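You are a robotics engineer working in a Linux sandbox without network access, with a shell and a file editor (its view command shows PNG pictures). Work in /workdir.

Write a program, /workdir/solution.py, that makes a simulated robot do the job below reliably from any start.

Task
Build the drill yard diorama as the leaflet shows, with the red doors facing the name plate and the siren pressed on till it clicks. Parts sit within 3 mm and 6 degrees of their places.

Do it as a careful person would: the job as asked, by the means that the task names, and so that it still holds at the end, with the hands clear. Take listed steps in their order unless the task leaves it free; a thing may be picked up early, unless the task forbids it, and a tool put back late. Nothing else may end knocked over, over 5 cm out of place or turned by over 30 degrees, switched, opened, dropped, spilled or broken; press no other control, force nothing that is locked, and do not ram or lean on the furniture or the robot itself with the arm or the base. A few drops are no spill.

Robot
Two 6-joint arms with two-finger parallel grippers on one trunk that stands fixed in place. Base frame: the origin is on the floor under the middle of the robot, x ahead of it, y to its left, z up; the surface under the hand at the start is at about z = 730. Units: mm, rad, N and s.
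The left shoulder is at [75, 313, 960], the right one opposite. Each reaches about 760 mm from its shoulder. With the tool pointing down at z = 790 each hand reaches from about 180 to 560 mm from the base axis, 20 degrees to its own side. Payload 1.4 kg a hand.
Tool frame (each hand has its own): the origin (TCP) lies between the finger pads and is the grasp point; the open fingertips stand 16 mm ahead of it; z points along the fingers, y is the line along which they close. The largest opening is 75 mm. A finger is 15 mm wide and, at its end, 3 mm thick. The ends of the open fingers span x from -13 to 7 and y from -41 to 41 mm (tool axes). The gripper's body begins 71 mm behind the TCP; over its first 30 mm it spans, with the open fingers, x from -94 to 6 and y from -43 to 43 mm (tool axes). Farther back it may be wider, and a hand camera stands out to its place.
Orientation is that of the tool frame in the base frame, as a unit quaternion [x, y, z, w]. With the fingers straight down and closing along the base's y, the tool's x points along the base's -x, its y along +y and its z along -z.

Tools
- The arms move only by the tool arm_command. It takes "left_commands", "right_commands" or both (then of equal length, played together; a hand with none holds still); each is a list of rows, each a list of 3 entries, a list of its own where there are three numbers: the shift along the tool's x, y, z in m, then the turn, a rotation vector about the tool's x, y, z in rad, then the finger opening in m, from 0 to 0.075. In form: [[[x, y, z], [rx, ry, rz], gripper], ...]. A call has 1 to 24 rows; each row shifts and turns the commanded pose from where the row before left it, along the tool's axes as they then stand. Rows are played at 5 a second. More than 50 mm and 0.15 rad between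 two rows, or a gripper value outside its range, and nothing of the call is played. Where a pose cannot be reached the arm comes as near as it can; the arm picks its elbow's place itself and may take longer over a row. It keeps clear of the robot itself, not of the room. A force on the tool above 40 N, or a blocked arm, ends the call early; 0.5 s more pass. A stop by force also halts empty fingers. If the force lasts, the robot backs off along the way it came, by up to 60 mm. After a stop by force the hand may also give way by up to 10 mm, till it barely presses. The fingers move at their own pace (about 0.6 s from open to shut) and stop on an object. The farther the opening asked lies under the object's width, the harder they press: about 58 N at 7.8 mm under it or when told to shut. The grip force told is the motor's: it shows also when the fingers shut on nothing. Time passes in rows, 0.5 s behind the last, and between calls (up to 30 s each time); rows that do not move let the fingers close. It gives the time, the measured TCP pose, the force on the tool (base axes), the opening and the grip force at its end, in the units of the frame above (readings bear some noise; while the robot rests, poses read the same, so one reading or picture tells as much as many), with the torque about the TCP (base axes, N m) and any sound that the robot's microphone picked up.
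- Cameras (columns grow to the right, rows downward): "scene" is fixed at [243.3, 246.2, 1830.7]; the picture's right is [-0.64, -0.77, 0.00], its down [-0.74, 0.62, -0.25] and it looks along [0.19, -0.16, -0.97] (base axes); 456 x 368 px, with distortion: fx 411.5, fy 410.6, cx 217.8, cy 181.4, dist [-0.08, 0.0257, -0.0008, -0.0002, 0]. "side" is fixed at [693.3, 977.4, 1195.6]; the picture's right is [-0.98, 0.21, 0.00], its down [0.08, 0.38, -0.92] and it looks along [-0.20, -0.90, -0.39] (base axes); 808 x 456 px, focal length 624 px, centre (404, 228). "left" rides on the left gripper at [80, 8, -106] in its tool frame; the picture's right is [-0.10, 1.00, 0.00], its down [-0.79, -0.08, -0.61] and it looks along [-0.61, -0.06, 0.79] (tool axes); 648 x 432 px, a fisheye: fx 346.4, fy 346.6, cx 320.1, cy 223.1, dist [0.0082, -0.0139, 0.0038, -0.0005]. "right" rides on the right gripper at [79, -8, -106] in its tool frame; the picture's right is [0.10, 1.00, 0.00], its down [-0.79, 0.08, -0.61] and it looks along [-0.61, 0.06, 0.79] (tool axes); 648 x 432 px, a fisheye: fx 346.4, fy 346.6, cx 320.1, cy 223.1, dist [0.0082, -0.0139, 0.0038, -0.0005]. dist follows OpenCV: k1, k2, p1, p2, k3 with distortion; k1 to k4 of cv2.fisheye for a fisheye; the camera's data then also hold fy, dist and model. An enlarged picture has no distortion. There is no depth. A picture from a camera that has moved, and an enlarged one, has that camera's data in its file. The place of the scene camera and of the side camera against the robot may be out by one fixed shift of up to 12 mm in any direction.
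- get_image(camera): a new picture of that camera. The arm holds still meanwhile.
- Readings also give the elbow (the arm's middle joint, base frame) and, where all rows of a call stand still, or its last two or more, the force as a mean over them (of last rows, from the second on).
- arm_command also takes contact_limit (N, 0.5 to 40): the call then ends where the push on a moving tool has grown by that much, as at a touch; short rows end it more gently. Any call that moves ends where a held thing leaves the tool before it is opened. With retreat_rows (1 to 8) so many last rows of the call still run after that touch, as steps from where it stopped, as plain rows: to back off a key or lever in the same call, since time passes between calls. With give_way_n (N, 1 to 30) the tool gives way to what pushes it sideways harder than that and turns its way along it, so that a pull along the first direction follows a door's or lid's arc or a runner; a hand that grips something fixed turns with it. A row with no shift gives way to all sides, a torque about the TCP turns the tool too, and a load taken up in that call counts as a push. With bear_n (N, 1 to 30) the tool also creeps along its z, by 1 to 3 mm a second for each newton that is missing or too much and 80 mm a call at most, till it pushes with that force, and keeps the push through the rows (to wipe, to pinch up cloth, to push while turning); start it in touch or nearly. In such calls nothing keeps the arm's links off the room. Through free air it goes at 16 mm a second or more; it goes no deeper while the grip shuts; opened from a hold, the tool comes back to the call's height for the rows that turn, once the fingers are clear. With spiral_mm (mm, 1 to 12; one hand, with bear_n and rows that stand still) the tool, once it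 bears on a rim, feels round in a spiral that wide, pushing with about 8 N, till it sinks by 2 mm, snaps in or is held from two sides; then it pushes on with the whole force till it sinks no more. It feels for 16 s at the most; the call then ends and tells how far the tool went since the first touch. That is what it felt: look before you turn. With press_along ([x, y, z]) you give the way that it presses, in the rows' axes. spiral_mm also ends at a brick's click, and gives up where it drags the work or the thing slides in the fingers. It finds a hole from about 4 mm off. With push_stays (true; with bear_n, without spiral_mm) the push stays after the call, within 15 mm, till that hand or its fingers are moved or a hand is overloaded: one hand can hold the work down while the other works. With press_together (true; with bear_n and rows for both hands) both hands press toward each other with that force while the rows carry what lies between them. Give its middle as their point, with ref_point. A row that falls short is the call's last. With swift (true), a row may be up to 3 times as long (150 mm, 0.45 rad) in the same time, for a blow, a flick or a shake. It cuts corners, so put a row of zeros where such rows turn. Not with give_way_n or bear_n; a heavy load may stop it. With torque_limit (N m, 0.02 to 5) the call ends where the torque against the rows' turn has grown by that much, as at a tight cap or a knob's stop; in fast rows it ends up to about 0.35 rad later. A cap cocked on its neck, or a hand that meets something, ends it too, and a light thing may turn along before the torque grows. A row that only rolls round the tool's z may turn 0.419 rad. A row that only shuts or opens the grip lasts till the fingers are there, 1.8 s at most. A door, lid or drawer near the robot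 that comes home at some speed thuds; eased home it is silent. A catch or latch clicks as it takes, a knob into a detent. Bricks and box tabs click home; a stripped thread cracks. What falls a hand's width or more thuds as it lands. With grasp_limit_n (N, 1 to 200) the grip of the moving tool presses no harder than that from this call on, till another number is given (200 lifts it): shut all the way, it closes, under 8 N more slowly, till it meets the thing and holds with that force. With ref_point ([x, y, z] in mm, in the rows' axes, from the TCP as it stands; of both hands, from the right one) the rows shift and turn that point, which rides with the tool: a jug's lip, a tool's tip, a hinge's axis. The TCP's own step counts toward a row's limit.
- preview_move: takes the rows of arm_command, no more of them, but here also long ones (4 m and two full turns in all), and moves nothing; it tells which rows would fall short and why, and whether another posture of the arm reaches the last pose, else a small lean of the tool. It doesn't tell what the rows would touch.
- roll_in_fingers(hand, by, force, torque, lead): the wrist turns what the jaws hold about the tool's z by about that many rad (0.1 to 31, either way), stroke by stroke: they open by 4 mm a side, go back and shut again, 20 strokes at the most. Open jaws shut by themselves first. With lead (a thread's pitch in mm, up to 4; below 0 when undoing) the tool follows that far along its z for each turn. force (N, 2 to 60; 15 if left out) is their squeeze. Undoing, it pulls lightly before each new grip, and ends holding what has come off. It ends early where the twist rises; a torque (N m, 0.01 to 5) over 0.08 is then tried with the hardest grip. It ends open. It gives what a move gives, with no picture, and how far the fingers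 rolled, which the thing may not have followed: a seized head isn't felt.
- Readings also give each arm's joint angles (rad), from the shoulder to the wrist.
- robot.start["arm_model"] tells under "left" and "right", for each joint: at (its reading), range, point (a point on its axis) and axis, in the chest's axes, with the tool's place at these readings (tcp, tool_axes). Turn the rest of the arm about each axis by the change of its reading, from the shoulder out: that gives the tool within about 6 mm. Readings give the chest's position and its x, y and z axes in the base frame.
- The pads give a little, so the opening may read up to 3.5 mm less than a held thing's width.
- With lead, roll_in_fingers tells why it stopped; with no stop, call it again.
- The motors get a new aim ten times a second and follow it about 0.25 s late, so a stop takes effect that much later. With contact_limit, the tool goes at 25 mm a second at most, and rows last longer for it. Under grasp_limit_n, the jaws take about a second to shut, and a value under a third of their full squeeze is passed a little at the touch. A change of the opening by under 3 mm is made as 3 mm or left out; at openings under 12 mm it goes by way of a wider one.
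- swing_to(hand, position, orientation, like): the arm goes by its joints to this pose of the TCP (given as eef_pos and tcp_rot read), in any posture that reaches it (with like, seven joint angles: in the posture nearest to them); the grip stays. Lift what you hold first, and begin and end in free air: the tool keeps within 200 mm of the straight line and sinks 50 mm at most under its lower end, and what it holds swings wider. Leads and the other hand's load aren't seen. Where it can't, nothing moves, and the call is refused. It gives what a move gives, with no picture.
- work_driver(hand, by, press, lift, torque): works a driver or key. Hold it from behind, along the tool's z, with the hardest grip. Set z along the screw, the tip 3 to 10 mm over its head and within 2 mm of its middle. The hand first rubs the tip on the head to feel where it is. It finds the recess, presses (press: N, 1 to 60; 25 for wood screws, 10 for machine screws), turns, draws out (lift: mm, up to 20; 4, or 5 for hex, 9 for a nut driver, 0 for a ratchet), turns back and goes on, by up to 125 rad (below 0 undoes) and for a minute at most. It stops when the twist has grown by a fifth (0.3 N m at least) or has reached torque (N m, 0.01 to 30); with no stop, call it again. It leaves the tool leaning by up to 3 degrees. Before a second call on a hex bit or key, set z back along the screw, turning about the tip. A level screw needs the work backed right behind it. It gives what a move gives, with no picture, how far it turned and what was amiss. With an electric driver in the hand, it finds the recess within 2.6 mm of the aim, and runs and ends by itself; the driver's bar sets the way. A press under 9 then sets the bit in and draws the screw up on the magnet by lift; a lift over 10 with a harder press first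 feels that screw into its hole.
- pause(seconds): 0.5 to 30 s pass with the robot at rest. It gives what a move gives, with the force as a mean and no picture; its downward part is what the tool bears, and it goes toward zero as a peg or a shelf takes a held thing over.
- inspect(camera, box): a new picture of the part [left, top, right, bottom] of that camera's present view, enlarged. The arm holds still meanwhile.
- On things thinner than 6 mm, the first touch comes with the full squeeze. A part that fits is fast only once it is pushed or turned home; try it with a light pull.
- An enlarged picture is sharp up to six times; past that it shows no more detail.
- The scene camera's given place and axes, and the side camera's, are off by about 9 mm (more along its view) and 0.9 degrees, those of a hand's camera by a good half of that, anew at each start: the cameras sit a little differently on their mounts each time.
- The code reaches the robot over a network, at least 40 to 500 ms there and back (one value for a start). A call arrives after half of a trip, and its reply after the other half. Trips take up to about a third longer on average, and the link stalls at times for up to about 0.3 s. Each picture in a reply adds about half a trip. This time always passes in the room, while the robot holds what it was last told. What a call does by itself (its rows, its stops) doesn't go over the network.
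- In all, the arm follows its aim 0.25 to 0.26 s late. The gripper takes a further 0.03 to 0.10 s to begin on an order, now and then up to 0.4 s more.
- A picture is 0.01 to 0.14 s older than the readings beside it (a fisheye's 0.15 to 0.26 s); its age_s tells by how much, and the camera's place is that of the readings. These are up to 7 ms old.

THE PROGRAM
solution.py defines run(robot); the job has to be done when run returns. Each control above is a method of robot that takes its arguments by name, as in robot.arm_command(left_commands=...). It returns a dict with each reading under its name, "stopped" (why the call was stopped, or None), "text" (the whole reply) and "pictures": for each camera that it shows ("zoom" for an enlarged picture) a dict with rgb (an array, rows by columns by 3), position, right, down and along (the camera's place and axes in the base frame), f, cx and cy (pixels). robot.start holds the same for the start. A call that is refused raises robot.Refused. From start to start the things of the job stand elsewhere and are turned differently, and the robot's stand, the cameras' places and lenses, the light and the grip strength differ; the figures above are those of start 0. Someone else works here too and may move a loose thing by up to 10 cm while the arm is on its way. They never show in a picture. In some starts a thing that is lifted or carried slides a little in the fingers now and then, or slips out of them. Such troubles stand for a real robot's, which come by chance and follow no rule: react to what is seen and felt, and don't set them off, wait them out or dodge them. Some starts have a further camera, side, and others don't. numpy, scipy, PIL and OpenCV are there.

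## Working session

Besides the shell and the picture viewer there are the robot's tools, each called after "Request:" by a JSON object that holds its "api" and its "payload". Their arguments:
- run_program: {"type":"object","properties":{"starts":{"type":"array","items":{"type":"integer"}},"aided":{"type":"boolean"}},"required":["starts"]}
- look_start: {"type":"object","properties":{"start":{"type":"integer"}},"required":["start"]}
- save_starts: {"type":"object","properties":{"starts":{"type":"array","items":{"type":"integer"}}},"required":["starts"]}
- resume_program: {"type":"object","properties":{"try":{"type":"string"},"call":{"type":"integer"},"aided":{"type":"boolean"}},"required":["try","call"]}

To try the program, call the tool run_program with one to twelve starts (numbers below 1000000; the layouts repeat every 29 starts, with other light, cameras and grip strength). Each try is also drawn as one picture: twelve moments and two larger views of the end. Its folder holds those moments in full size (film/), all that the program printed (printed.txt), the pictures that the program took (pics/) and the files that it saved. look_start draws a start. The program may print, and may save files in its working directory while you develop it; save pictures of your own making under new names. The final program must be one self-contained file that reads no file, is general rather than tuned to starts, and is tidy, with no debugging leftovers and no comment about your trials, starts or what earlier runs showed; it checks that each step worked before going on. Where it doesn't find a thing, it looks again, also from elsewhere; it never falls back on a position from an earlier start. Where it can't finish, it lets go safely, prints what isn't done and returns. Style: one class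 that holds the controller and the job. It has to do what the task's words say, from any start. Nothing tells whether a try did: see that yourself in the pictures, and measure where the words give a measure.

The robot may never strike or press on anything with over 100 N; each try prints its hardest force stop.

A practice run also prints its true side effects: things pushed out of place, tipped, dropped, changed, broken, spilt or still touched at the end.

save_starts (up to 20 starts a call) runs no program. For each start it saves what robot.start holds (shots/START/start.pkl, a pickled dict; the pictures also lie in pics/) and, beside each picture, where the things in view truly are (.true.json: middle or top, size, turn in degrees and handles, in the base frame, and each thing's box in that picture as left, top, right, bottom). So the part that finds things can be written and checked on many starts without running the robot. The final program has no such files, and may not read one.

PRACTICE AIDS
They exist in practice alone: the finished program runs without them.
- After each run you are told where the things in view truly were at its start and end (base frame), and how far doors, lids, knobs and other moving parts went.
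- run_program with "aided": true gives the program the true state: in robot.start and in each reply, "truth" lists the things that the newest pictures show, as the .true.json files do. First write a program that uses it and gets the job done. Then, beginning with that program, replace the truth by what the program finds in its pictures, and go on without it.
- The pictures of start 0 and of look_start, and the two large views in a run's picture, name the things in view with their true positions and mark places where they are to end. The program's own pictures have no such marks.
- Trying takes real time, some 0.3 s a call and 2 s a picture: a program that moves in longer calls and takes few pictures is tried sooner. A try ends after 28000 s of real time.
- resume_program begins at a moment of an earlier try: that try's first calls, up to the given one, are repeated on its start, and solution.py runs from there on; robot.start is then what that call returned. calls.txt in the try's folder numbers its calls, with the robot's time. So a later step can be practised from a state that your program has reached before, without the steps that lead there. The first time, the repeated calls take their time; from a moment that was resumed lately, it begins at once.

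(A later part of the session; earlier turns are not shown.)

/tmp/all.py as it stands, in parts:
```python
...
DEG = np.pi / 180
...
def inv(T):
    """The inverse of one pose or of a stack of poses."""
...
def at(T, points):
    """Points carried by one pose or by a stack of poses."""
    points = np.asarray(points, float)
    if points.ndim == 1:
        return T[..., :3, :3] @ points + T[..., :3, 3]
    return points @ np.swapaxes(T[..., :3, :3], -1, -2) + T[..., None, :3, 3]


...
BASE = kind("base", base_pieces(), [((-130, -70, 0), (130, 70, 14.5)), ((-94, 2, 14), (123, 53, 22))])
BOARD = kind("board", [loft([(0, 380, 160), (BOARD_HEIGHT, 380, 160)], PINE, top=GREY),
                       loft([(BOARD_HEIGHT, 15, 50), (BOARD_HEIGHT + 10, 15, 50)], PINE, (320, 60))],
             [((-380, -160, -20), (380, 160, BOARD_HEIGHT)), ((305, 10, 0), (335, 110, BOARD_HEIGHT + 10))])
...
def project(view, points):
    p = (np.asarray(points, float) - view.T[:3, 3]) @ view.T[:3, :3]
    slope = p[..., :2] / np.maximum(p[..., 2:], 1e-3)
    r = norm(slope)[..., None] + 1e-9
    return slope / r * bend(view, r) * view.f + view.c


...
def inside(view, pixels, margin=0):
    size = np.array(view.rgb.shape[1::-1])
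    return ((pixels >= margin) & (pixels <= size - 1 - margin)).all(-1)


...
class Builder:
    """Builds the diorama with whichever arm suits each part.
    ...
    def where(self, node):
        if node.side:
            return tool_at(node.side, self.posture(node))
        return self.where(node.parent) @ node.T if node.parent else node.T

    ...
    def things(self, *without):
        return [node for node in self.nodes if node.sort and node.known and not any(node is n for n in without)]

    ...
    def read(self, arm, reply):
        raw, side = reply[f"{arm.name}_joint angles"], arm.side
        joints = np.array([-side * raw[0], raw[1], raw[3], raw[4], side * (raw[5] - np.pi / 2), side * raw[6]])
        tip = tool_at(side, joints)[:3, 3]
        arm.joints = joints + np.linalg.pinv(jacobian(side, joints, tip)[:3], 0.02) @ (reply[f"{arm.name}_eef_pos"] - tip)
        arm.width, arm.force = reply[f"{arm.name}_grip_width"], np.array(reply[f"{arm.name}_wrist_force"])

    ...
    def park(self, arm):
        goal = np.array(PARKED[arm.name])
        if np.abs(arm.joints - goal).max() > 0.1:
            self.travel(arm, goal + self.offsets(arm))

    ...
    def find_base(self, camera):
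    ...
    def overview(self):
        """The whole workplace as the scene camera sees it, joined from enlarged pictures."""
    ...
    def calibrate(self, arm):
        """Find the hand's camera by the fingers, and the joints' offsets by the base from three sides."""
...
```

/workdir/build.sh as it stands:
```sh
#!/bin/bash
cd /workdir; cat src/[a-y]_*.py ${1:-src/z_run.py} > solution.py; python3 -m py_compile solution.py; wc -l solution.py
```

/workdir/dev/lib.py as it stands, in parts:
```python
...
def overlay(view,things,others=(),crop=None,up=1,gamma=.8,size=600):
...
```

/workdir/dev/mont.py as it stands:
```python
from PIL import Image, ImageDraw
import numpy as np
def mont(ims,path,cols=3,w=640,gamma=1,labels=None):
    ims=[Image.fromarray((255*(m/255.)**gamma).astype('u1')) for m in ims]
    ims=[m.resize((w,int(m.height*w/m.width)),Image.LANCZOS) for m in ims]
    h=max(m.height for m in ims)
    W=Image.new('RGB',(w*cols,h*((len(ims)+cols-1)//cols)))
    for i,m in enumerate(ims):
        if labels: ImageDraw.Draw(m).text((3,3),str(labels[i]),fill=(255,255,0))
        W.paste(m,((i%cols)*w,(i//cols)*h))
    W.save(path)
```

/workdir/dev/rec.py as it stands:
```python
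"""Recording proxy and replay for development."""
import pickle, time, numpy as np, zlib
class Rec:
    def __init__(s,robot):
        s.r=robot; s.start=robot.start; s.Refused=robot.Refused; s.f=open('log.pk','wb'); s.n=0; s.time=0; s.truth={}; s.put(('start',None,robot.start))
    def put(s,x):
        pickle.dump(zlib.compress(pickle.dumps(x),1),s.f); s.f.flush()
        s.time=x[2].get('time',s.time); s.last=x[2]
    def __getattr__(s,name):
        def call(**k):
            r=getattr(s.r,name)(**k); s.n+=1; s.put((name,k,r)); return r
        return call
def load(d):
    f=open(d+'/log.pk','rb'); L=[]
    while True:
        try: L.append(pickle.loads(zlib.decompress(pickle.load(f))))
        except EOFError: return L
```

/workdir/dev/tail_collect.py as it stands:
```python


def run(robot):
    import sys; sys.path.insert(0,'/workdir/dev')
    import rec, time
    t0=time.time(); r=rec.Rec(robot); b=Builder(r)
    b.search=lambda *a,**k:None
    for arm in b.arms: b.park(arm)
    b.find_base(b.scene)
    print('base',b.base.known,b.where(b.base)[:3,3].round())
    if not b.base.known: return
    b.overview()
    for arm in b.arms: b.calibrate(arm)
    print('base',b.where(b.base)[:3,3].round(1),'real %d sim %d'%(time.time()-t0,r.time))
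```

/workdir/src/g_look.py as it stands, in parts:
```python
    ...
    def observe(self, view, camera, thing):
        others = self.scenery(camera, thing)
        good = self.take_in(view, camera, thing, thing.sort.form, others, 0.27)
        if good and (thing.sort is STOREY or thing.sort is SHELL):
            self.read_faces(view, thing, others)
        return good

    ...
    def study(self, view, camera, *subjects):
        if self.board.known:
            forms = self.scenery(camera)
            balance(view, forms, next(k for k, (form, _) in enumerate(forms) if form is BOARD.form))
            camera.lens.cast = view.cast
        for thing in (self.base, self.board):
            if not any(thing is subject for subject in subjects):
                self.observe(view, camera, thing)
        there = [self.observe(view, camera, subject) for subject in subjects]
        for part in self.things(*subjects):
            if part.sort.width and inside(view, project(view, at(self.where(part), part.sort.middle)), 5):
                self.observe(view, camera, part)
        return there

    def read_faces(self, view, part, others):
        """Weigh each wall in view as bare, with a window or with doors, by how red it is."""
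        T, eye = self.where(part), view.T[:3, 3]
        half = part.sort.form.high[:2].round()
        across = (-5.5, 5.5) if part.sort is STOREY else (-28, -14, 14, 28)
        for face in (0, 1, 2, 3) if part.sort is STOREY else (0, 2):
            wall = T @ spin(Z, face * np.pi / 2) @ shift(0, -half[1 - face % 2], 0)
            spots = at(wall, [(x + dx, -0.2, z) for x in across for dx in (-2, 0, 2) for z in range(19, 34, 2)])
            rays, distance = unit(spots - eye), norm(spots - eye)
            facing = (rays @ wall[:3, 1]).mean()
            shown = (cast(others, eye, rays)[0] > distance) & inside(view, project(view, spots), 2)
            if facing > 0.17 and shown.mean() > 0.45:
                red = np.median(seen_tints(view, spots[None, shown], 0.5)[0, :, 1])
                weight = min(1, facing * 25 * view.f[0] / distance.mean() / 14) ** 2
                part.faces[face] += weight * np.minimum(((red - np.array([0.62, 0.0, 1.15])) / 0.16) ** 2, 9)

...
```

```bash
cd /workdir; cat > dev/replay.py <<'E'
"""Replays a log: replies are returned in order, whatever the commands."""
import rec
class Replay:
    Refused=RuntimeError
    def __init__(s,d):
        s.L=rec.load(d); s.start=s.L[0][2]; s.i=0; s.time=0
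    def __getattr__(s,name):
        def call(**k):
            s.i+=1
            if s.i>=len(s.L): raise EOFError
            n,kk,r=s.L[s.i]
            assert n==name,(s.i,n,name)
            s.last=r
            return r
        return call
E
cat > /tmp/r1.py <<'E'
exec(open('/workdir/dev/lib.py').read())
import replay
d=sys.argv[1]
r=replay.Replay('/workdir/runs/'+d); b=Builder(r); b.search=lambda *a,**k:None
ims=[];lab=[]
fit0=fit
def fit(view,things,others,pivot,prior,most=260):
    res=fit0(view,things,others,pivot,prior,most)
    nm={id(BASE.form):'base',id(BOARD.form):'board'}.get(id(things[0][0]),'other')
    print(r.i,nm,'match %.2f edges %.0f'%(res.match,res.edges),res.twist[:3],res.twist[3:]/DEG)
    if nm=='base' and r.i>3 or nm=='other':
        ims.append(overlay(view,[(f,res.motion@T) for f,T in things],others)); lab.append('%d %s %.2f'%(r.i,nm,res.match))
    return res
for arm in b.arms: b.park(arm)
b.find_base(b.scene)
if b.base.known:
    b.overview()
    for arm in b.arms: b.calibrate(arm); print(arm.errors/DEG, (inv(arm.camera.mount)@arm.camera.T)[:3,3])
mont(ims,'/tmp/a.png',4,480,labels=lab)
E
python3 /tmp/r1.py 009_start1; cp /tmp/a.png /tmp/b.png; python3 /tmp/r1.py 009_start0
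```

```text
3 base match 0.39 edges 127 [ 2.89 -3.84  4.47] [-0.05  0.26 -0.24]
3 base match 0.39 edges 128 [ 2.87 -3.86  4.02] [ -0.04   0.25 -15.2 ]
3 base match 0.39 edges 129 [ 2.9  -3.75  4.42] [-0.04  0.27 14.77]
3 base match 0.13 edges 173 [-5.45 -0.57 -0.19] [ 0.03 -0.01 -0.05]
3 base match 0.08 edges 147 [17.03  3.77  0.29] [ 0.03 -0.02  1.24]
4 board match 0.31 edges 226 [ 1.79 29.05  8.08] [ 1.57 -0.02  0.05]
4 base match 0.19 edges 189 [-0.29 11.71  0.54] [ 0.01 -0.53  0.01]
3 base match 0.39 edges 171 [-2.22 -0.16 11.22] [-0.09 -0.14  0.4 ]
3 base match 0.39 edges 172 [-2.08  8.9  10.87] [ -0.09  -0.07 -14.64]
3 base match 0.39 edges 170 [-11.02  -1.04   9.49] [-0.05 -0.28 15.36]
3 base match 0.06 edges 155 [ 7.35 -6.82  0.27] [  0.03   0.02 -10.81]
3 base match 0.15 edges 184 [-6.3   2.49 -1.66] [ 0.22  0.08 -0.42]
4 board match 0.37 edges 231 [-1.86  0.75 22.67] [ 0.06 -0.98  0.06]
4 base match 0.39 edges 209 [0.06 0.33 0.43] [0.1  0.01 0.07]
12 base match 0.43 edges 203 [ 0.27 -0.12 -0.33] [ 0.07 -0.12 -0.01]
12 board match 0.46 edges 229 [ 0.6   0.23 -0.37] [-0.12  0.11 -0.06]
14 other match 0.65 edges 185 [ 1.47  4.04 -3.59] [ 0.49 -0.02  0.14]
14 base match 0.48 edges 205 [  5.52 -14.83   4.3 ] [-2.15 -4.14  1.82]
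14 board match 0.60 edges 224 [-1.33 -0.59 -1.21] [-0.38  1.55  0.03]
16 other match 0.62 edges 216 [ 0.09  0.05 -0.03] [ 0.06  0.13 -0.13]
16 base match 0.50 edges 207 [ 1.74 -0.59 -2.8 ] [-0.94  1.53  0.38]
16 board match 0.58 edges 226 [-0.71  0.59  0.95] [ 0.14 -0.49  0.23]
18 other match 0.60 edges 183 [-0.02 -0.07  0.  ] [ 0.   -0.03  0.01]
18 base match 0.50 edges 201 [-2.87 -1.92  0.43] [-0.23  0.16 -0.1 ]
18 board match 0.45 edges 135 [-0.01  0.14 -1.52] [0.4  0.14 0.09]
[-0.07 -0.79  1.67  1.64  1.31 -2.52  0.16 -0.   -0.12 -0.1   0.   -0.15] [ 0.2   4.11 -1.82]
21 other match 0.58 edges 214 [-7.9   9.98 -0.49] [-0.37  0.3  -0.05]
21 base match 0.48 edges 207 [ 14.68 -17.13  -4.8 ] [ 0.13  2.72 -1.46]
21 board match 0.46 edges 224 [ 0.76 -0.04  0.73] [-0.01 -0.53 -0.01]
23 other match 0.59 edges 217 [ 0.09  0.   -0.02] [ 0.04 -0.    0.09]
23 base match 0.41 edges 204 [-6.25  6.92 -5.05] [ 0.5   2.19 -0.05]
23 board match 0.43 edges 225 [ 0.43  0.53 -0.43] [0.1  0.05 0.  ]
25 other match 0.54 edges 216 [-0.05  0.01 -0.03] [-0.03 -0.07 -0.02]
25 base match 0.41 edges 207 [-1.63  2.17  1.25] [0.19 0.31 0.03]
25 board match 0.35 edges 225 [-0.26  0.3  -0.41] [-0.08  0.13 -0.07]
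[ 2.4  -0.01  0.4  -2.42 -1.88  1.27 -0.17 -0.01 -0.03 -0.05 -0.22  0.15] [-5.8   4.36 10.14]
```

View /tmp/a.png

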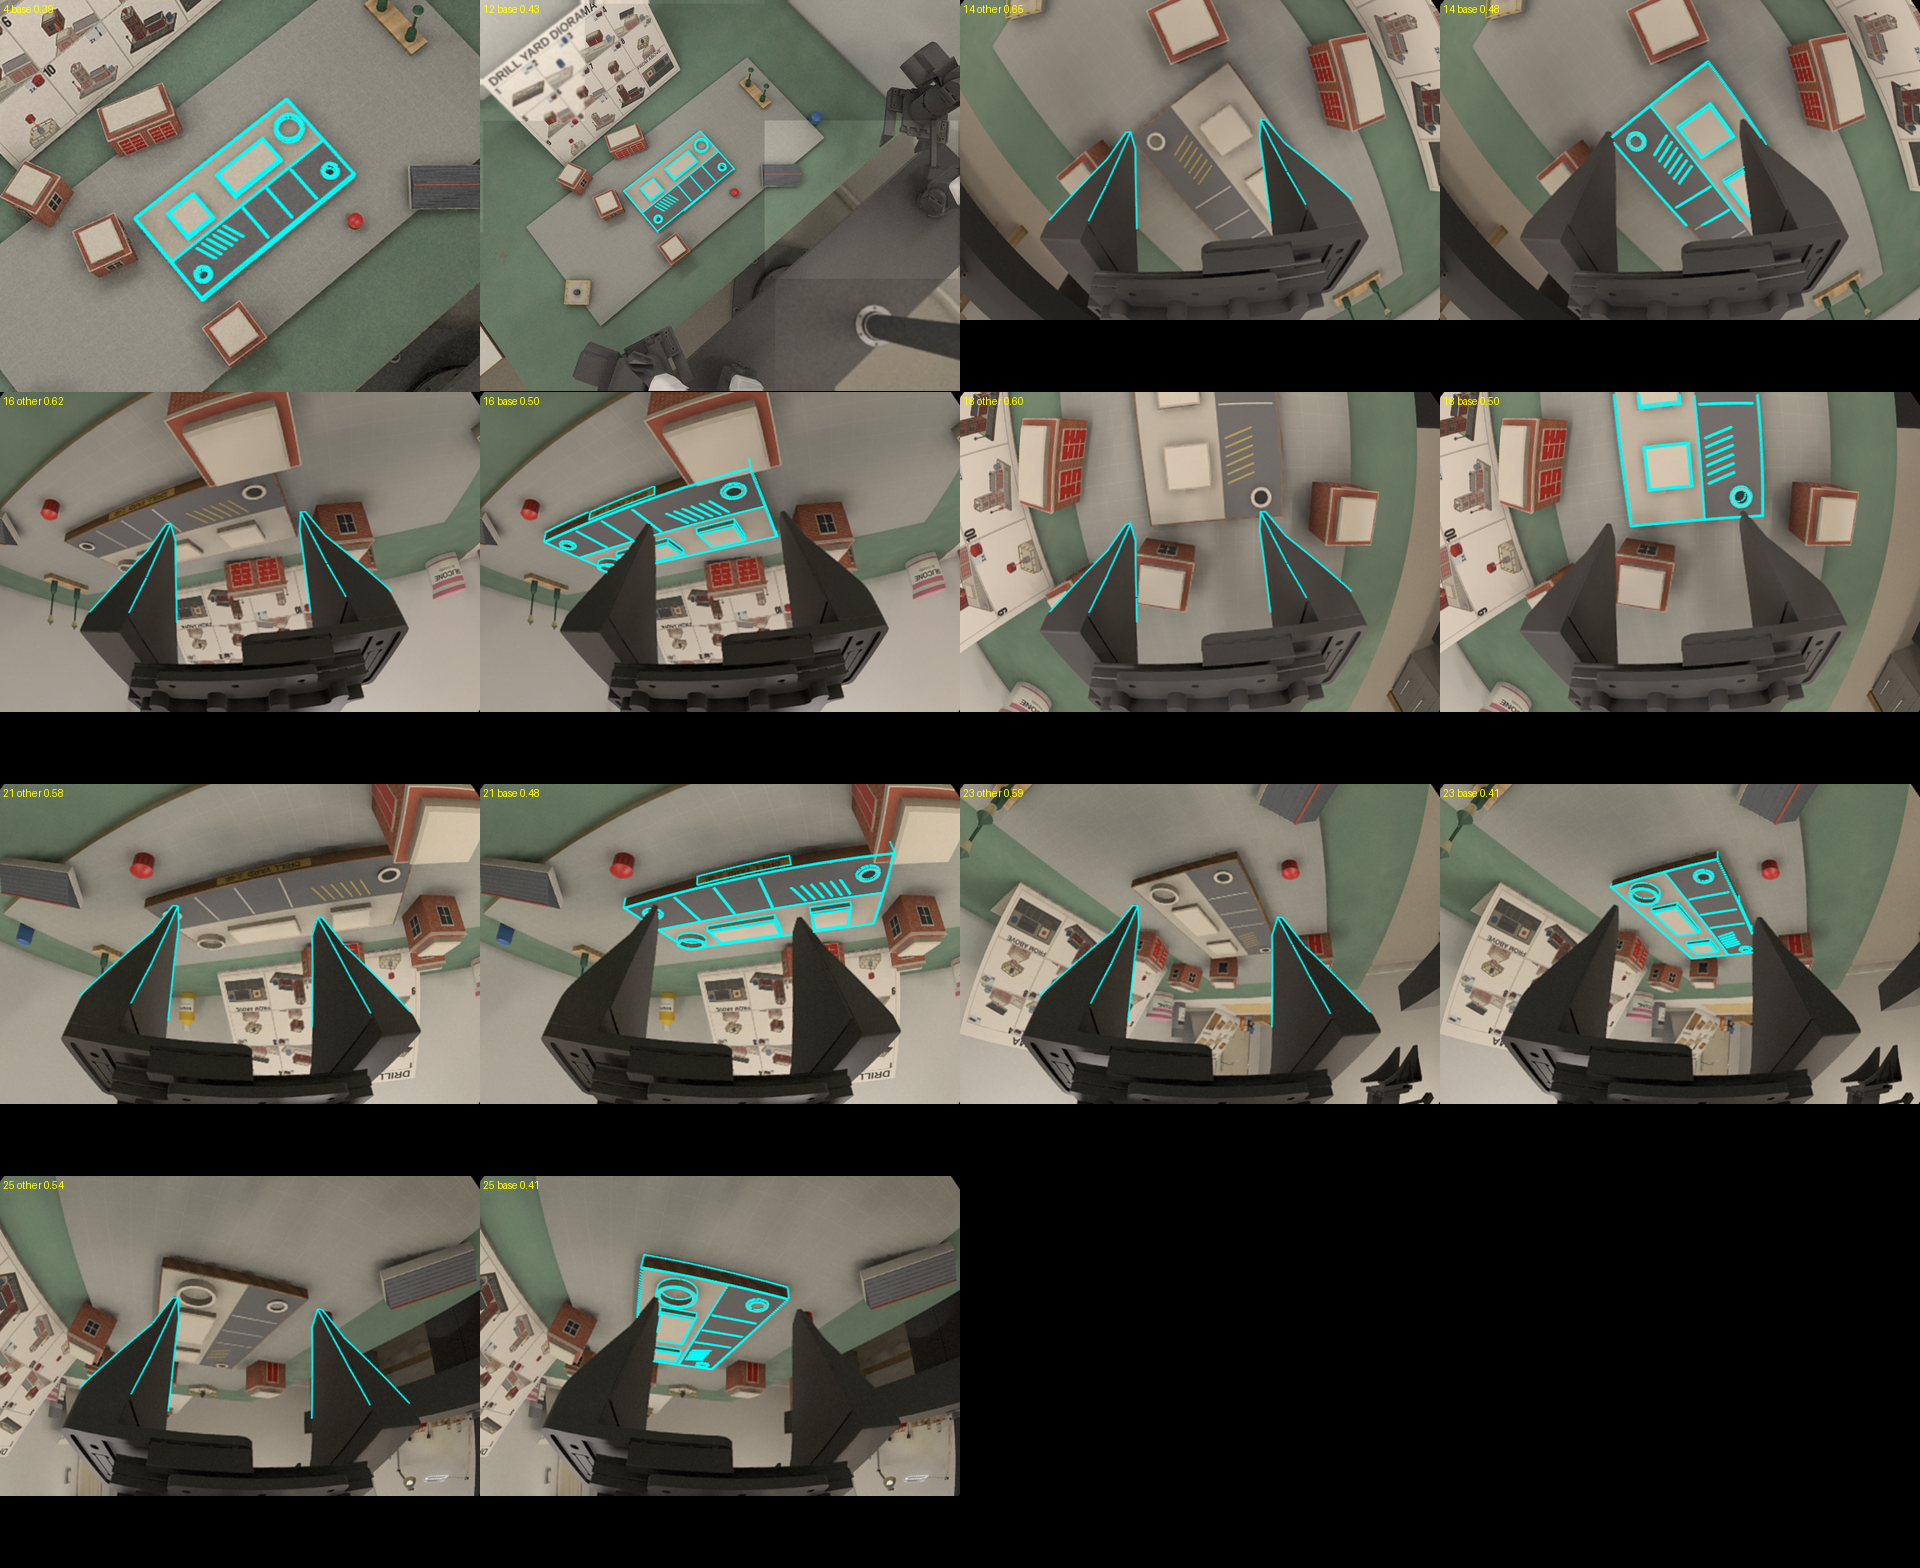

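View /tmp/b.png

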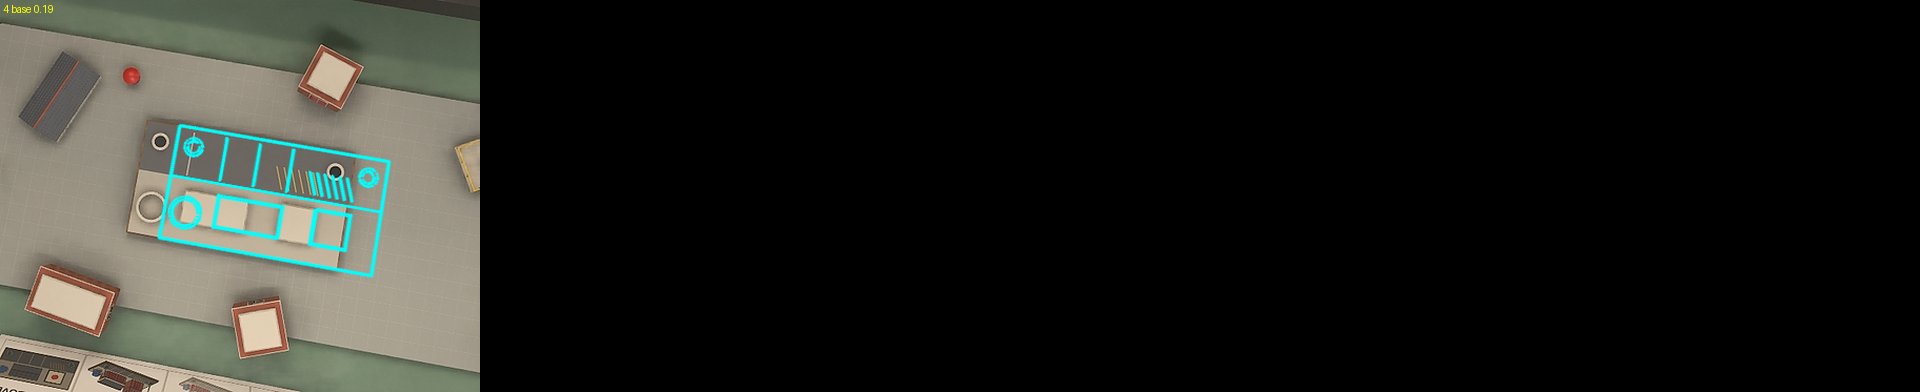

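```bash
cd /workdir; python3 - <<'E'
p='src/g_look.py'; s=open(p).read()
old=s[s.index("        for thing in (self.base, self.board):\n            if not any"):s.index("    def read_faces")]
new='''        base = self.observe(view, camera, self.base)
        if base:
            self.observe(view, camera, self.board)
        there = [base if subject is self.base else self.observe(view, camera, subject) for subject in subjects]
        for part in self.things(*subjects):
            if part.sort.width and inside(view, project(view, at(self.where(part), part.sort.middle)), 5):
                self.observe(view, camera, part)
        return there

'''
s=s.replace(old,new); open(p,'w').write(s)
E
./build.sh dev/tail_collect.py
```

```text
1208 solution.py
```

Request:
{"api": "run_program", "payload": {"starts": [1,8,13,17,20,28,6,14,21,26,9,11], "aided": true}}

```text
start 1: the program ran to its end; ended at 39 s after 24 calls; force stops 0; side effects: none; picture: runs/010_start1/film.png
truly, at the start (base frame, mm): tower ground storey middle [257.0, 185.0, 768.0], turned 71.0 degrees; tower window storey middle [561.0, 152.0, 768.0], turned -160.0 degrees; tower window storey middle [495.0, 482.0, 768.0], turned 134.0 degrees; tower roof deck middle [323.0, 388.0, 754.0], turned 29.0 degrees; model pump house middle [569.0, -72.0, 767.0], turned 81.0 degrees; pump house roof middle [332.0, -140.0, 752.0], turned 157.0 degrees; model water butt middle [347.0, -303.0, 744.0], turned -180.0 degrees; model lantern post middle [442.0, -217.0, 787.0], turned -90.0 degrees; model lantern post middle [502.0, -217.0, 787.0], turned -90.0 degrees; model siren middle [292.0, -56.0, 748.0], turned 154.0 degrees; diorama base middle [412.0, 103.0, 750.0], turned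 -90.0 degrees; diorama project board middle [412.0, 103.0, 739.0], turned -90.0 degrees; diorama leaflet middle [728.0, 52.0, 863.0], turned -90.0 degrees
truly, at the end (base frame, mm): tower ground storey middle [257.0, 185.0, 768.0], turned 71.0 degrees; tower window storey middle [561.0, 152.0, 768.0], turned -160.0 degrees; tower window storey middle [495.0, 482.0, 768.0], turned 134.0 degrees; tower roof deck middle [323.0, 388.0, 754.0], turned 29.0 degrees; model pump house middle [569.0, -72.0, 767.0], turned 81.0 degrees; pump house roof middle [332.0, -140.0, 752.0], turned 157.0 degrees; model water butt middle [347.0, -303.0, 744.0], turned -180.0 degrees; model lantern post middle [442.0, -217.0, 787.0], turned -90.0 degrees; model lantern post middle [502.0, -217.0, 787.0], turned -90.0 degrees; model siren middle [292.0, -56.0, 748.0], turned 154.0 degrees; diorama base middle [412.0, 103.0, 750.0], turned -90.0 degrees; diorama project board middle [412.0, 103.0, 739.0], turned -90.0 degrees; diorama leaflet middle [728.0, 52.0, 863.0], turned -90.0 degrees
base True [405. 102. 739.]
base [419.9 107.  735.7] real 121 sim 38

start 8: the program ran to its end; ended at 53 s after 26 calls; force stops 0; side effects: none; picture: runs/010_start8/film.png
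truly, at the start (base frame, mm): tower ground storey middle [333.0, 28.0, 768.0], turned 72.0 degrees; tower window storey middle [583.0, 344.0, 768.0], turned 89.0 degrees; tower window storey middle [435.0, 408.0, 765.0], turned 41.0 degrees; tower roof deck middle [333.0, 323.0, 754.0], turned -73.0 degrees; model pump house middle [616.0, -29.0, 767.0], turned -90.0 degrees; pump house roof middle [467.0, -212.0, 752.0], turned -90.0 degrees; model water butt middle [422.0, -408.0, 744.0], turned 6.0 degrees; model lantern post middle [492.0, -317.0, 787.0], turned -90.0 degrees; model lantern post middle [552.0, -317.0, 787.0], turned -90.0 degrees; model siren middle [323.0, -114.0, 748.0], turned 32.0 degrees; diorama base middle [462.0, 3.0, 750.0], turned -90.0 degrees; diorama project board middle [462.0, 3.0, 739.0], turned -90.0 degrees
truly, at the end (base frame, mm): tower ground storey middle [333.0, 28.0, 768.0], turned 72.0 degrees; tower window storey middle [583.0, 344.0, 768.0], turned 89.0 degrees; tower window storey middle [435.0, 408.0, 765.0], turned 41.0 degrees; tower roof deck middle [333.0, 323.0, 754.0], turned -73.0 degrees; model pump house middle [616.0, -29.0, 767.0], turned -90.0 degrees; pump house roof middle [467.0, -212.0, 752.0], turned -90.0 degrees; model water butt middle [422.0, -408.0, 744.0], turned 6.0 degrees; model lantern post middle [492.0, -317.0, 787.0], turned -90.0 degrees; model lantern post middle [552.0, -317.0, 787.0], turned -90.0 degrees; model siren middle [323.0, -114.0, 748.0], turned 32.0 degrees; diorama base middle [462.0, 3.0, 750.0], turned -90.0 degrees; diorama project board middle [462.0, 3.0, 739.0], turned -90.0 degrees; diorama leaflet middle [800.0, -53.0, 863.0], turned -103.0 degrees
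base True [452.   2. 739.]
base [460.2   2.  736.4] real 151 sim 52

start 13: the program ran to its end; ended at 37 s after 26 calls; force stops 0; side effects: none; picture: runs/010_start13/film.png
truly, at the start (base frame, mm): tower ground storey middle [336.0, 249.0, 768.0], turned 57.0 degrees; tower window storey middle [384.0, 447.0, 766.0], turned -138.0 degrees; tower window storey middle [519.0, 364.0, 768.0], turned -35.0 degrees; tower roof deck middle [362.0, 348.0, 754.0], turned -90.0 degrees; model pump house middle [464.0, -344.0, 765.0], turned 119.0 degrees; pump house roof middle [276.0, -177.0, 752.0], turned 147.0 degrees; model water butt middle [357.0, -356.0, 744.0], turned -11.0 degrees; model lantern post middle [442.0, -267.0, 787.0], turned -90.0 degrees; model lantern post middle [502.0, -267.0, 787.0], turned -90.0 degrees; model siren middle [316.0, -20.0, 748.0], turned -97.0 degrees; diorama base middle [412.0, 53.0, 750.0], turned -90.0 degrees; diorama project board middle [412.0, 53.0, 739.0], turned -90.0 degrees
truly, at the end (base frame, mm): tower ground storey middle [336.0, 249.0, 768.0], turned 57.0 degrees; tower window storey middle [384.0, 447.0, 766.0], turned -138.0 degrees; tower window storey middle [519.0, 364.0, 768.0], turned -35.0 degrees; tower roof deck middle [362.0, 348.0, 754.0], turned -90.0 degrees; model pump house middle [464.0, -344.0, 765.0], turned 119.0 degrees; pump house roof middle [276.0, -177.0, 752.0], turned 147.0 degrees; model water butt middle [357.0, -356.0, 744.0], turned -11.0 degrees; model lantern post middle [442.0, -267.0, 787.0], turned -90.0 degrees; model lantern post middle [502.0, -267.0, 787.0], turned -90.0 degrees; model siren middle [316.0, -20.0, 748.0], turned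 -97.0 degrees; diorama base middle [412.0, 53.0, 750.0], turned -90.0 degrees; diorama project board middle [412.0, 53.0, 739.0], turned -90.0 degrees; diorama leaflet middle [738.0, 6.0, 863.0], turned -96.0 degrees
base True [394.  69. 739.]
base [414.   50.9 734. ] real 118 sim 36

start 17: the program ran to its end; ended at 39 s after 24 calls; force stops 0; side effects: none; picture: runs/010_start17/film.png
truly, at the start (base frame, mm): tower ground storey middle [289.0, 266.0, 766.0], turned 55.0 degrees; tower window storey middle [619.0, 105.0, 768.0], turned 26.0 degrees; tower window storey middle [532.0, 306.0, 768.0], turned 75.0 degrees; tower roof deck middle [298.0, 54.0, 754.0], turned 99.0 degrees; model pump house middle [631.0, -201.0, 766.0], turned 113.0 degrees; pump house roof middle [469.0, -183.0, 752.0], turned -90.0 degrees; model water butt middle [359.0, -233.0, 758.0], turned 126.0 degrees; model lantern post middle [492.0, -267.0, 787.0], turned -90.0 degrees; model lantern post middle [552.0, -267.0, 787.0], turned -90.0 degrees; model siren middle [352.0, -168.0, 748.0], turned 26.0 degrees; diorama base middle [462.0, 53.0, 750.0], turned -90.0 degrees; diorama project board middle [462.0, 53.0, 739.0], turned -90.0 degrees
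truly, at the end (base frame, mm): tower ground storey middle [289.0, 266.0, 766.0], turned 55.0 degrees; tower window storey middle [619.0, 105.0, 768.0], turned 26.0 degrees; tower window storey middle [532.0, 306.0, 768.0], turned 75.0 degrees; tower roof deck middle [298.0, 54.0, 754.0], turned 99.0 degrees; model pump house middle [631.0, -201.0, 766.0], turned 113.0 degrees; pump house roof middle [469.0, -183.0, 752.0], turned -90.0 degrees; model water butt middle [359.0, -233.0, 758.0], turned 126.0 degrees; model lantern post middle [492.0, -267.0, 787.0], turned -90.0 degrees; model lantern post middle [552.0, -267.0, 787.0], turned -90.0 degrees; model siren middle [352.0, -168.0, 748.0], turned 26.0 degrees; diorama base middle [462.0, 53.0, 750.0], turned -90.0 degrees; diorama project board middle [462.0, 53.0, 739.0], turned -90.0 degrees; diorama leaflet middle [791.0, 165.0, 863.0], turned -87.0 degrees
base True [445.  68. 739.]
base [460.6  47.7 734.2] real 115 sim 38

start 20: the program ran to its end; ended at 41 s after 26 calls; force stops 0; side effects: none; picture: runs/010_start20/film.png
truly, at the start (base frame, mm): tower ground storey middle [386.0, 179.0, 768.0], turned -2.0 degrees; tower window storey middle [594.0, 118.0, 768.0], turned 115.0 degrees; tower window storey middle [604.0, 288.0, 768.0], turned 5.0 degrees; tower roof deck middle [325.0, 3.0, 754.0], turned -175.0 degrees; model pump house middle [639.0, -31.0, 764.0], turned 89.0 degrees; pump house roof middle [298.0, -184.0, 752.0], turned 154.0 degrees; model water butt middle [337.0, -305.0, 758.0], turned -119.0 degrees; model lantern post middle [492.0, -317.0, 787.0], turned -90.0 degrees; model lantern post middle [552.0, -317.0, 787.0], turned -90.0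 degrees; model siren middle [308.0, -92.0, 748.0], turned -145.0 degrees; diorama base middle [462.0, 3.0, 750.0], turned -90.0 degrees; diorama project board middle [462.0, 3.0, 739.0], turned -90.0 degrees
truly, at the end (base frame, mm): tower ground storey middle [386.0, 179.0, 768.0], turned -2.0 degrees; tower window storey middle [594.0, 118.0, 768.0], turned 115.0 degrees; tower window storey middle [604.0, 288.0, 768.0], turned 5.0 degrees; tower roof deck middle [325.0, 3.0, 754.0], turned -175.0 degrees; model pump house middle [639.0, -31.0, 764.0], turned 89.0 degrees; pump house roof middle [298.0, -184.0, 752.0], turned 154.0 degrees; model water butt middle [337.0, -305.0, 758.0], turned -119.0 degrees; model lantern post middle [492.0, -317.0, 787.0], turned -90.0 degrees; model lantern post middle [552.0, -317.0, 787.0], turned -90.0 degrees; model siren middle [308.0, -92.0, 748.0], turned -145.0 degrees; diorama base middle [462.0, 3.0, 750.0], turned -90.0 degrees; diorama project board middle [462.0, 3.0, 739.0], turned -90.0 degrees
base True [459.  -4. 739.]
base [456.5   3.2 734. ] real 129 sim 41

start 28: the program ran to its end; ended at 37 s after 25 calls; force stops 0; side effects: none; picture: runs/010_start28/film.png
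truly, at the start (base frame, mm): tower ground storey middle [412.0, 303.0, 768.0], turned -90.0 degrees; tower window storey middle [636.0, 338.0, 765.0], turned 177.0 degrees; tower window storey middle [621.0, 181.0, 768.0], turned -126.0 degrees; tower roof deck middle [319.0, 332.0, 754.0], turned -140.0 degrees; model pump house middle [644.0, -36.0, 763.0], turned -85.0 degrees; pump house roof middle [298.0, 12.0, 752.0], turned 106.0 degrees; model water butt middle [382.0, -215.0, 758.0], turned -168.0 degrees; model lantern post middle [492.0, -217.0, 787.0], turned -90.0 degrees; model lantern post middle [552.0, -217.0, 787.0], turned -90.0 degrees; model siren middle [314.0, -111.0, 748.0], turned 69.0 degrees; diorama base middle [462.0, 103.0, 750.0], turned -90.0 degrees; diorama project board middle [462.0, 103.0, 739.0], turned -90.0 degrees
truly, at the end (base frame, mm): tower ground storey middle [412.0, 303.0, 768.0], turned -90.0 degrees; tower window storey middle [636.0, 338.0, 765.0], turned 177.0 degrees; tower window storey middle [621.0, 181.0, 768.0], turned -126.0 degrees; tower roof deck middle [319.0, 332.0, 754.0], turned -140.0 degrees; model pump house middle [644.0, -36.0, 763.0], turned -85.0 degrees; pump house roof middle [298.0, 12.0, 752.0], turned 106.0 degrees; model water butt middle [382.0, -215.0, 758.0], turned -168.0 degrees; model lantern post middle [492.0, -217.0, 787.0], turned -90.0 degrees; model lantern post middle [552.0, -217.0, 787.0], turned -90.0 degrees; model siren middle [314.0, -111.0, 748.0], turned 69.0 degrees; diorama base middle [462.0, 103.0, 750.0], turned -90.0 degrees; diorama project board middle [462.0, 103.0, 739.0], turned -90.0 degrees; diorama leaflet middle [785.0, 114.0, 863.0], turned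 -93.0 degrees
base True [449. 102. 739.]
base [454.   95.3 736.3] real 113 sim 37

start 6: the program ran to its end; ended at 37 s after 25 calls; force stops 0; side effects: none; picture: runs/010_start6/film.png
truly, at the start (base frame, mm): tower ground storey middle [287.0, 235.0, 766.0], turned 18.0 degrees; tower window storey middle [605.0, 243.0, 768.0], turned -156.0 degrees; tower window storey middle [562.0, 397.0, 768.0], turned -32.0 degrees; tower roof deck middle [350.0, 355.0, 754.0], turned 27.0 degrees; model pump house middle [619.0, 138.0, 767.0], turned 62.0 degrees; pump house roof middle [475.0, -97.0, 752.0], turned -80.0 degrees; model water butt middle [395.0, -274.0, 758.0], turned 42.0 degrees; model lantern post middle [492.0, -217.0, 787.0], turned -90.0 degrees; model lantern post middle [552.0, -217.0, 787.0], turned -90.0 degrees; model siren middle [366.0, -129.0, 748.0], turned 28.0 degrees; diorama base middle [462.0, 103.0, 750.0], turned -90.0 degrees; diorama project board middle [462.0, 103.0, 739.0], turned -90.0 degrees
truly, at the end (base frame, mm): tower ground storey middle [287.0, 235.0, 766.0], turned 18.0 degrees; tower window storey middle [605.0, 243.0, 768.0], turned -156.0 degrees; tower window storey middle [562.0, 397.0, 768.0], turned -32.0 degrees; tower roof deck middle [350.0, 355.0, 754.0], turned 27.0 degrees; model pump house middle [619.0, 138.0, 767.0], turned 62.0 degrees; pump house roof middle [475.0, -97.0, 752.0], turned -80.0 degrees; model water butt middle [395.0, -274.0, 758.0], turned 42.0 degrees; model lantern post middle [492.0, -217.0, 787.0], turned -90.0 degrees; model lantern post middle [552.0, -217.0, 787.0], turned -90.0 degrees; model siren middle [366.0, -129.0, 748.0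], turned 28.0 degrees; diorama base middle [462.0, 103.0, 750.0], turned -90.0 degrees; diorama project board middle [462.0, 103.0, 739.0], turned -90.0 degrees; diorama leaflet middle [793.0, 84.0, 863.0], turned -88.0 degrees
base True [455.  92. 739.]
base [467.5  99.8 733.6] real 115 sim 37

start 14: the program ran to its end; ended at 41 s after 24 calls; force stops 0; side effects: none; picture: runs/010_start14/film.png
truly, at the start (base frame, mm): tower ground storey middle [318.0, 142.0, 768.0], turned 179.0 degrees; tower window storey middle [462.0, 320.0, 768.0], turned -90.0 degrees; tower window storey middle [613.0, 228.0, 768.0], turned -57.0 degrees; tower roof deck middle [348.0, 374.0, 754.0], turned -117.0 degrees; model pump house middle [608.0, 61.0, 767.0], turned 99.0 degrees; pump house roof middle [508.0, -139.0, 752.0], turned 174.0 degrees; model water butt middle [363.0, -193.0, 758.0], turned 114.0 degrees; model lantern post middle [492.0, -217.0, 787.0], turned -90.0 degrees; model lantern post middle [552.0, -217.0, 787.0], turned -90.0 degrees; model siren middle [323.0, 39.0, 748.0], turned -96.0 degrees; diorama base middle [462.0, 103.0, 750.0], turned -90.0 degrees; diorama project board middle [462.0, 103.0, 739.0], turned -90.0 degrees
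truly, at the end (base frame, mm): tower ground storey middle [318.0, 142.0, 768.0], turned 179.0 degrees; tower window storey middle [462.0, 320.0, 768.0], turned -90.0 degrees; tower window storey middle [613.0, 228.0, 768.0], turned -57.0 degrees; tower roof deck middle [348.0, 374.0, 754.0], turned -117.0 degrees; model pump house middle [608.0, 61.0, 767.0], turned 99.0 degrees; pump house roof middle [508.0, -139.0, 752.0], turned 174.0 degrees; model water butt middle [363.0, -193.0, 758.0], turned 114.0 degrees; model lantern post middle [492.0, -217.0, 787.0], turned -90.0 degrees; model lantern post middle [552.0, -217.0, 787.0], turned -90.0 degrees; model siren middle [323.0, 39.0, 748.0], turned -96.0 degrees; diorama base middle [462.0, 103.0, 750.0], turned -90.0 degrees; diorama project board middle [462.0, 103.0, 739.0], turned -90.0 degrees; diorama leaflet middle [785.0, 105.0, 863.0], turned -88.0 degrees
base True [446.  99. 739.]
base [465.1 115.  735.6] real 126 sim 40

start 21: the program ran to its end; ended at 47 s after 25 calls; force stops 0; side effects: none; picture: runs/010_start21/film.png
truly, at the start (base frame, mm): tower ground storey middle [332.0, 129.0, 768.0], turned 115.0 degrees; tower window storey middle [650.0, -16.0, 764.0], turned -7.0 degrees; tower window storey middle [579.0, 392.0, 768.0], turned -147.0 degrees; tower roof deck middle [360.0, 307.0, 754.0], turned -46.0 degrees; model pump house middle [607.0, -135.0, 767.0], turned 115.0 degrees; pump house roof middle [330.0, -84.0, 752.0], turned 72.0 degrees; model water butt middle [390.0, -326.0, 758.0], turned -111.0 degrees; model lantern post middle [492.0, -267.0, 787.0], turned -90.0 degrees; model lantern post middle [552.0, -267.0, 787.0], turned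 -90.0 degrees; model siren middle [288.0, -172.0, 739.0], turned -140.0 degrees; diorama base middle [462.0, 53.0, 750.0], turned -90.0 degrees; diorama project board middle [462.0, 53.0, 739.0], turned -90.0 degrees
truly, at the end (base frame, mm): tower ground storey middle [332.0, 129.0, 768.0], turned 115.0 degrees; tower window storey middle [650.0, -16.0, 764.0], turned -7.0 degrees; tower window storey middle [579.0, 392.0, 768.0], turned -147.0 degrees; tower roof deck middle [360.0, 307.0, 754.0], turned -46.0 degrees; model pump house middle [607.0, -135.0, 767.0], turned 115.0 degrees; pump house roof middle [330.0, -84.0, 752.0], turned 72.0 degrees; model water butt middle [390.0, -326.0, 758.0], turned -111.0 degrees; model lantern post middle [492.0, -267.0, 787.0], turned -90.0 degrees; model lantern post middle [552.0, -267.0, 787.0], turned -90.0 degrees; model siren middle [288.0, -172.0, 739.0], turned -140.0 degrees; diorama base middle [462.0, 53.0, 750.0], turned -90.0 degrees; diorama project board middle [462.0, 53.0, 739.0], turned -90.0 degrees; diorama leaflet middle [779.0, 54.0, 863.0], turned -90.0 degrees
base True [467.  42. 739.]
base [463.5  52.5 734.3] real 136 sim 46

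start 26: the program ran to its end; ended at 38 s after 24 calls; force stops 0; side effects: none; picture: runs/010_start26/film.png
truly, at the start (base frame, mm): tower ground storey middle [289.0, 288.0, 766.0], turned -93.0 degrees; tower window storey middle [541.0, 506.0, 765.0], turned -150.0 degrees; tower window storey middle [580.0, 103.0, 768.0], turned 18.0 degrees; tower roof deck middle [386.0, 447.0, 754.0], turned 76.0 degrees; model pump house middle [630.0, -166.0, 766.0], turned -113.0 degrees; pump house roof middle [459.0, -134.0, 752.0], turned 151.0 degrees; model water butt middle [308.0, -200.0, 758.0], turned 179.0 degrees; model lantern post middle [492.0, -217.0, 787.0], turned -90.0 degrees; model lantern post middle [552.0, -217.0, 787.0], turned -90.0 degrees; model siren middle [310.0, -64.0, 748.0], turned 34.0 degrees; diorama base middle [462.0, 103.0, 750.0], turned -90.0 degrees; diorama project board middle [462.0, 103.0, 739.0], turned -90.0 degrees
truly, at the end (base frame, mm): tower ground storey middle [289.0, 288.0, 766.0], turned -93.0 degrees; tower window storey middle [541.0, 506.0, 765.0], turned -150.0 degrees; tower window storey middle [580.0, 103.0, 768.0], turned 18.0 degrees; tower roof deck middle [386.0, 447.0, 754.0], turned 76.0 degrees; model pump house middle [630.0, -166.0, 766.0], turned -113.0 degrees; pump house roof middle [459.0, -134.0, 752.0], turned 151.0 degrees; model water butt middle [308.0, -200.0, 758.0], turned 179.0 degrees; model lantern post middle [492.0, -217.0, 787.0], turned -90.0 degrees; model lantern post middle [552.0, -217.0, 787.0], turned -90.0 degrees; model siren middle [310.0, -64.0, 748.0], turned 34.0 degrees; diorama base middle [462.0, 103.0, 750.0], turned -90.0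 degrees; diorama project board middle [462.0, 103.0, 739.0], turned -90.0 degrees; diorama leaflet middle [783.0, 180.0, 863.0], turned -92.0 degrees
base True [442.  96. 739.]
base [469.3  90.7 736.5] real 115 sim 38

start 9: the program ran to its end; ended at 48 s after 25 calls; force stops 0; side effects: none; picture: runs/010_start9/film.png
truly, at the start (base frame, mm): tower ground storey middle [362.0, 303.0, 768.0], turned -90.0 degrees; tower window storey middle [541.0, 224.0, 768.0], turned 27.0 degrees; tower window storey middle [565.0, 109.0, 768.0], turned -10.0 degrees; tower roof deck middle [335.0, 474.0, 754.0], turned 55.0 degrees; model pump house middle [585.0, -198.0, 765.0], turned 7.0 degrees; pump house roof middle [248.0, -57.0, 752.0], turned 157.0 degrees; model water butt middle [346.0, -236.0, 758.0], turned -166.0 degrees; model lantern post middle [442.0, -217.0, 787.0], turned -90.0 degrees; model lantern post middle [502.0, -217.0, 787.0], turned -90.0 degrees; model siren middle [242.0, 23.0, 739.0], turned 49.0 degrees; diorama base middle [412.0, 103.0, 750.0], turned -90.0 degrees; diorama project board middle [412.0, 103.0, 739.0], turned -90.0 degrees
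truly, at the end (base frame, mm): tower ground storey middle [362.0, 303.0, 768.0], turned -90.0 degrees; tower window storey middle [541.0, 224.0, 768.0], turned 27.0 degrees; tower window storey middle [565.0, 109.0, 768.0], turned -10.0 degrees; tower roof deck middle [335.0, 474.0, 754.0], turned 55.0 degrees; model pump house middle [585.0, -198.0, 765.0], turned 7.0 degrees; pump house roof middle [248.0, -57.0, 752.0], turned 157.0 degrees; model water butt middle [346.0, -236.0, 758.0], turned -166.0 degrees; model lantern post middle [442.0, -217.0, 787.0], turned -90.0 degrees; model lantern post middle [502.0, -217.0, 787.0], turned -90.0 degrees; model siren middle [242.0, 23.0, 739.0], turned 49.0 degrees; diorama base middle [412.0, 103.0, 750.0], turned -90.0 degrees; diorama project board middle [412.0, 103.0, 739.0], turned -90.0 degrees; diorama leaflet middle [744.0, 168.0, 863.0], turned -88.0 degrees
base True [395. 114. 739.]
base [418.7 100.7 734.5] real 136 sim 46

start 11: the program ran to its end; ended at 43 s after 26 calls; force stops 0; side effects: none; picture: runs/010_start11/film.png
truly, at the start (base frame, mm): tower ground storey middle [242.0, 156.0, 766.0], turned -119.0 degrees; tower window storey middle [508.0, 272.0, 768.0], turned 49.0 degrees; tower window storey middle [567.0, -9.0, 768.0], turned -9.0 degrees; tower roof deck middle [310.0, 356.0, 754.0], turned -18.0 degrees; model pump house middle [587.0, -306.0, 765.0], turned 6.0 degrees; pump house roof middle [426.0, -213.0, 752.0], turned -90.0 degrees; model water butt middle [337.0, -312.0, 758.0], turned 149.0 degrees; model lantern post middle [442.0, -317.0, 787.0], turned -90.0 degrees; model lantern post middle [502.0, -317.0, 787.0], turned -90.0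 degrees; model siren middle [292.0, -211.0, 748.0], turned -23.0 degrees; diorama base middle [412.0, 3.0, 750.0], turned -90.0 degrees; diorama project board middle [412.0, 3.0, 739.0], turned -90.0 degrees
truly, at the end (base frame, mm): tower ground storey middle [242.0, 156.0, 766.0], turned -119.0 degrees; tower window storey middle [508.0, 272.0, 768.0], turned 49.0 degrees; tower window storey middle [567.0, -9.0, 768.0], turned -9.0 degrees; tower roof deck middle [310.0, 356.0, 754.0], turned -18.0 degrees; model pump house middle [587.0, -306.0, 765.0], turned 6.0 degrees; pump house roof middle [426.0, -213.0, 752.0], turned -90.0 degrees; model water butt middle [337.0, -312.0, 758.0], turned 149.0 degrees; model lantern post middle [442.0, -317.0, 787.0], turned -90.0 degrees; model lantern post middle [502.0, -317.0, 787.0], turned -90.0 degrees; model siren middle [292.0, -211.0, 748.0], turned -23.0 degrees; diorama base middle [412.0, 3.0, 750.0], turned -90.0 degrees; diorama project board middle [412.0, 3.0, 739.0], turned -90.0 degrees
base True [412.  -4. 739.]
base [4.123e+02 2.000e-01 7.329e+02] real 126 sim 42
```

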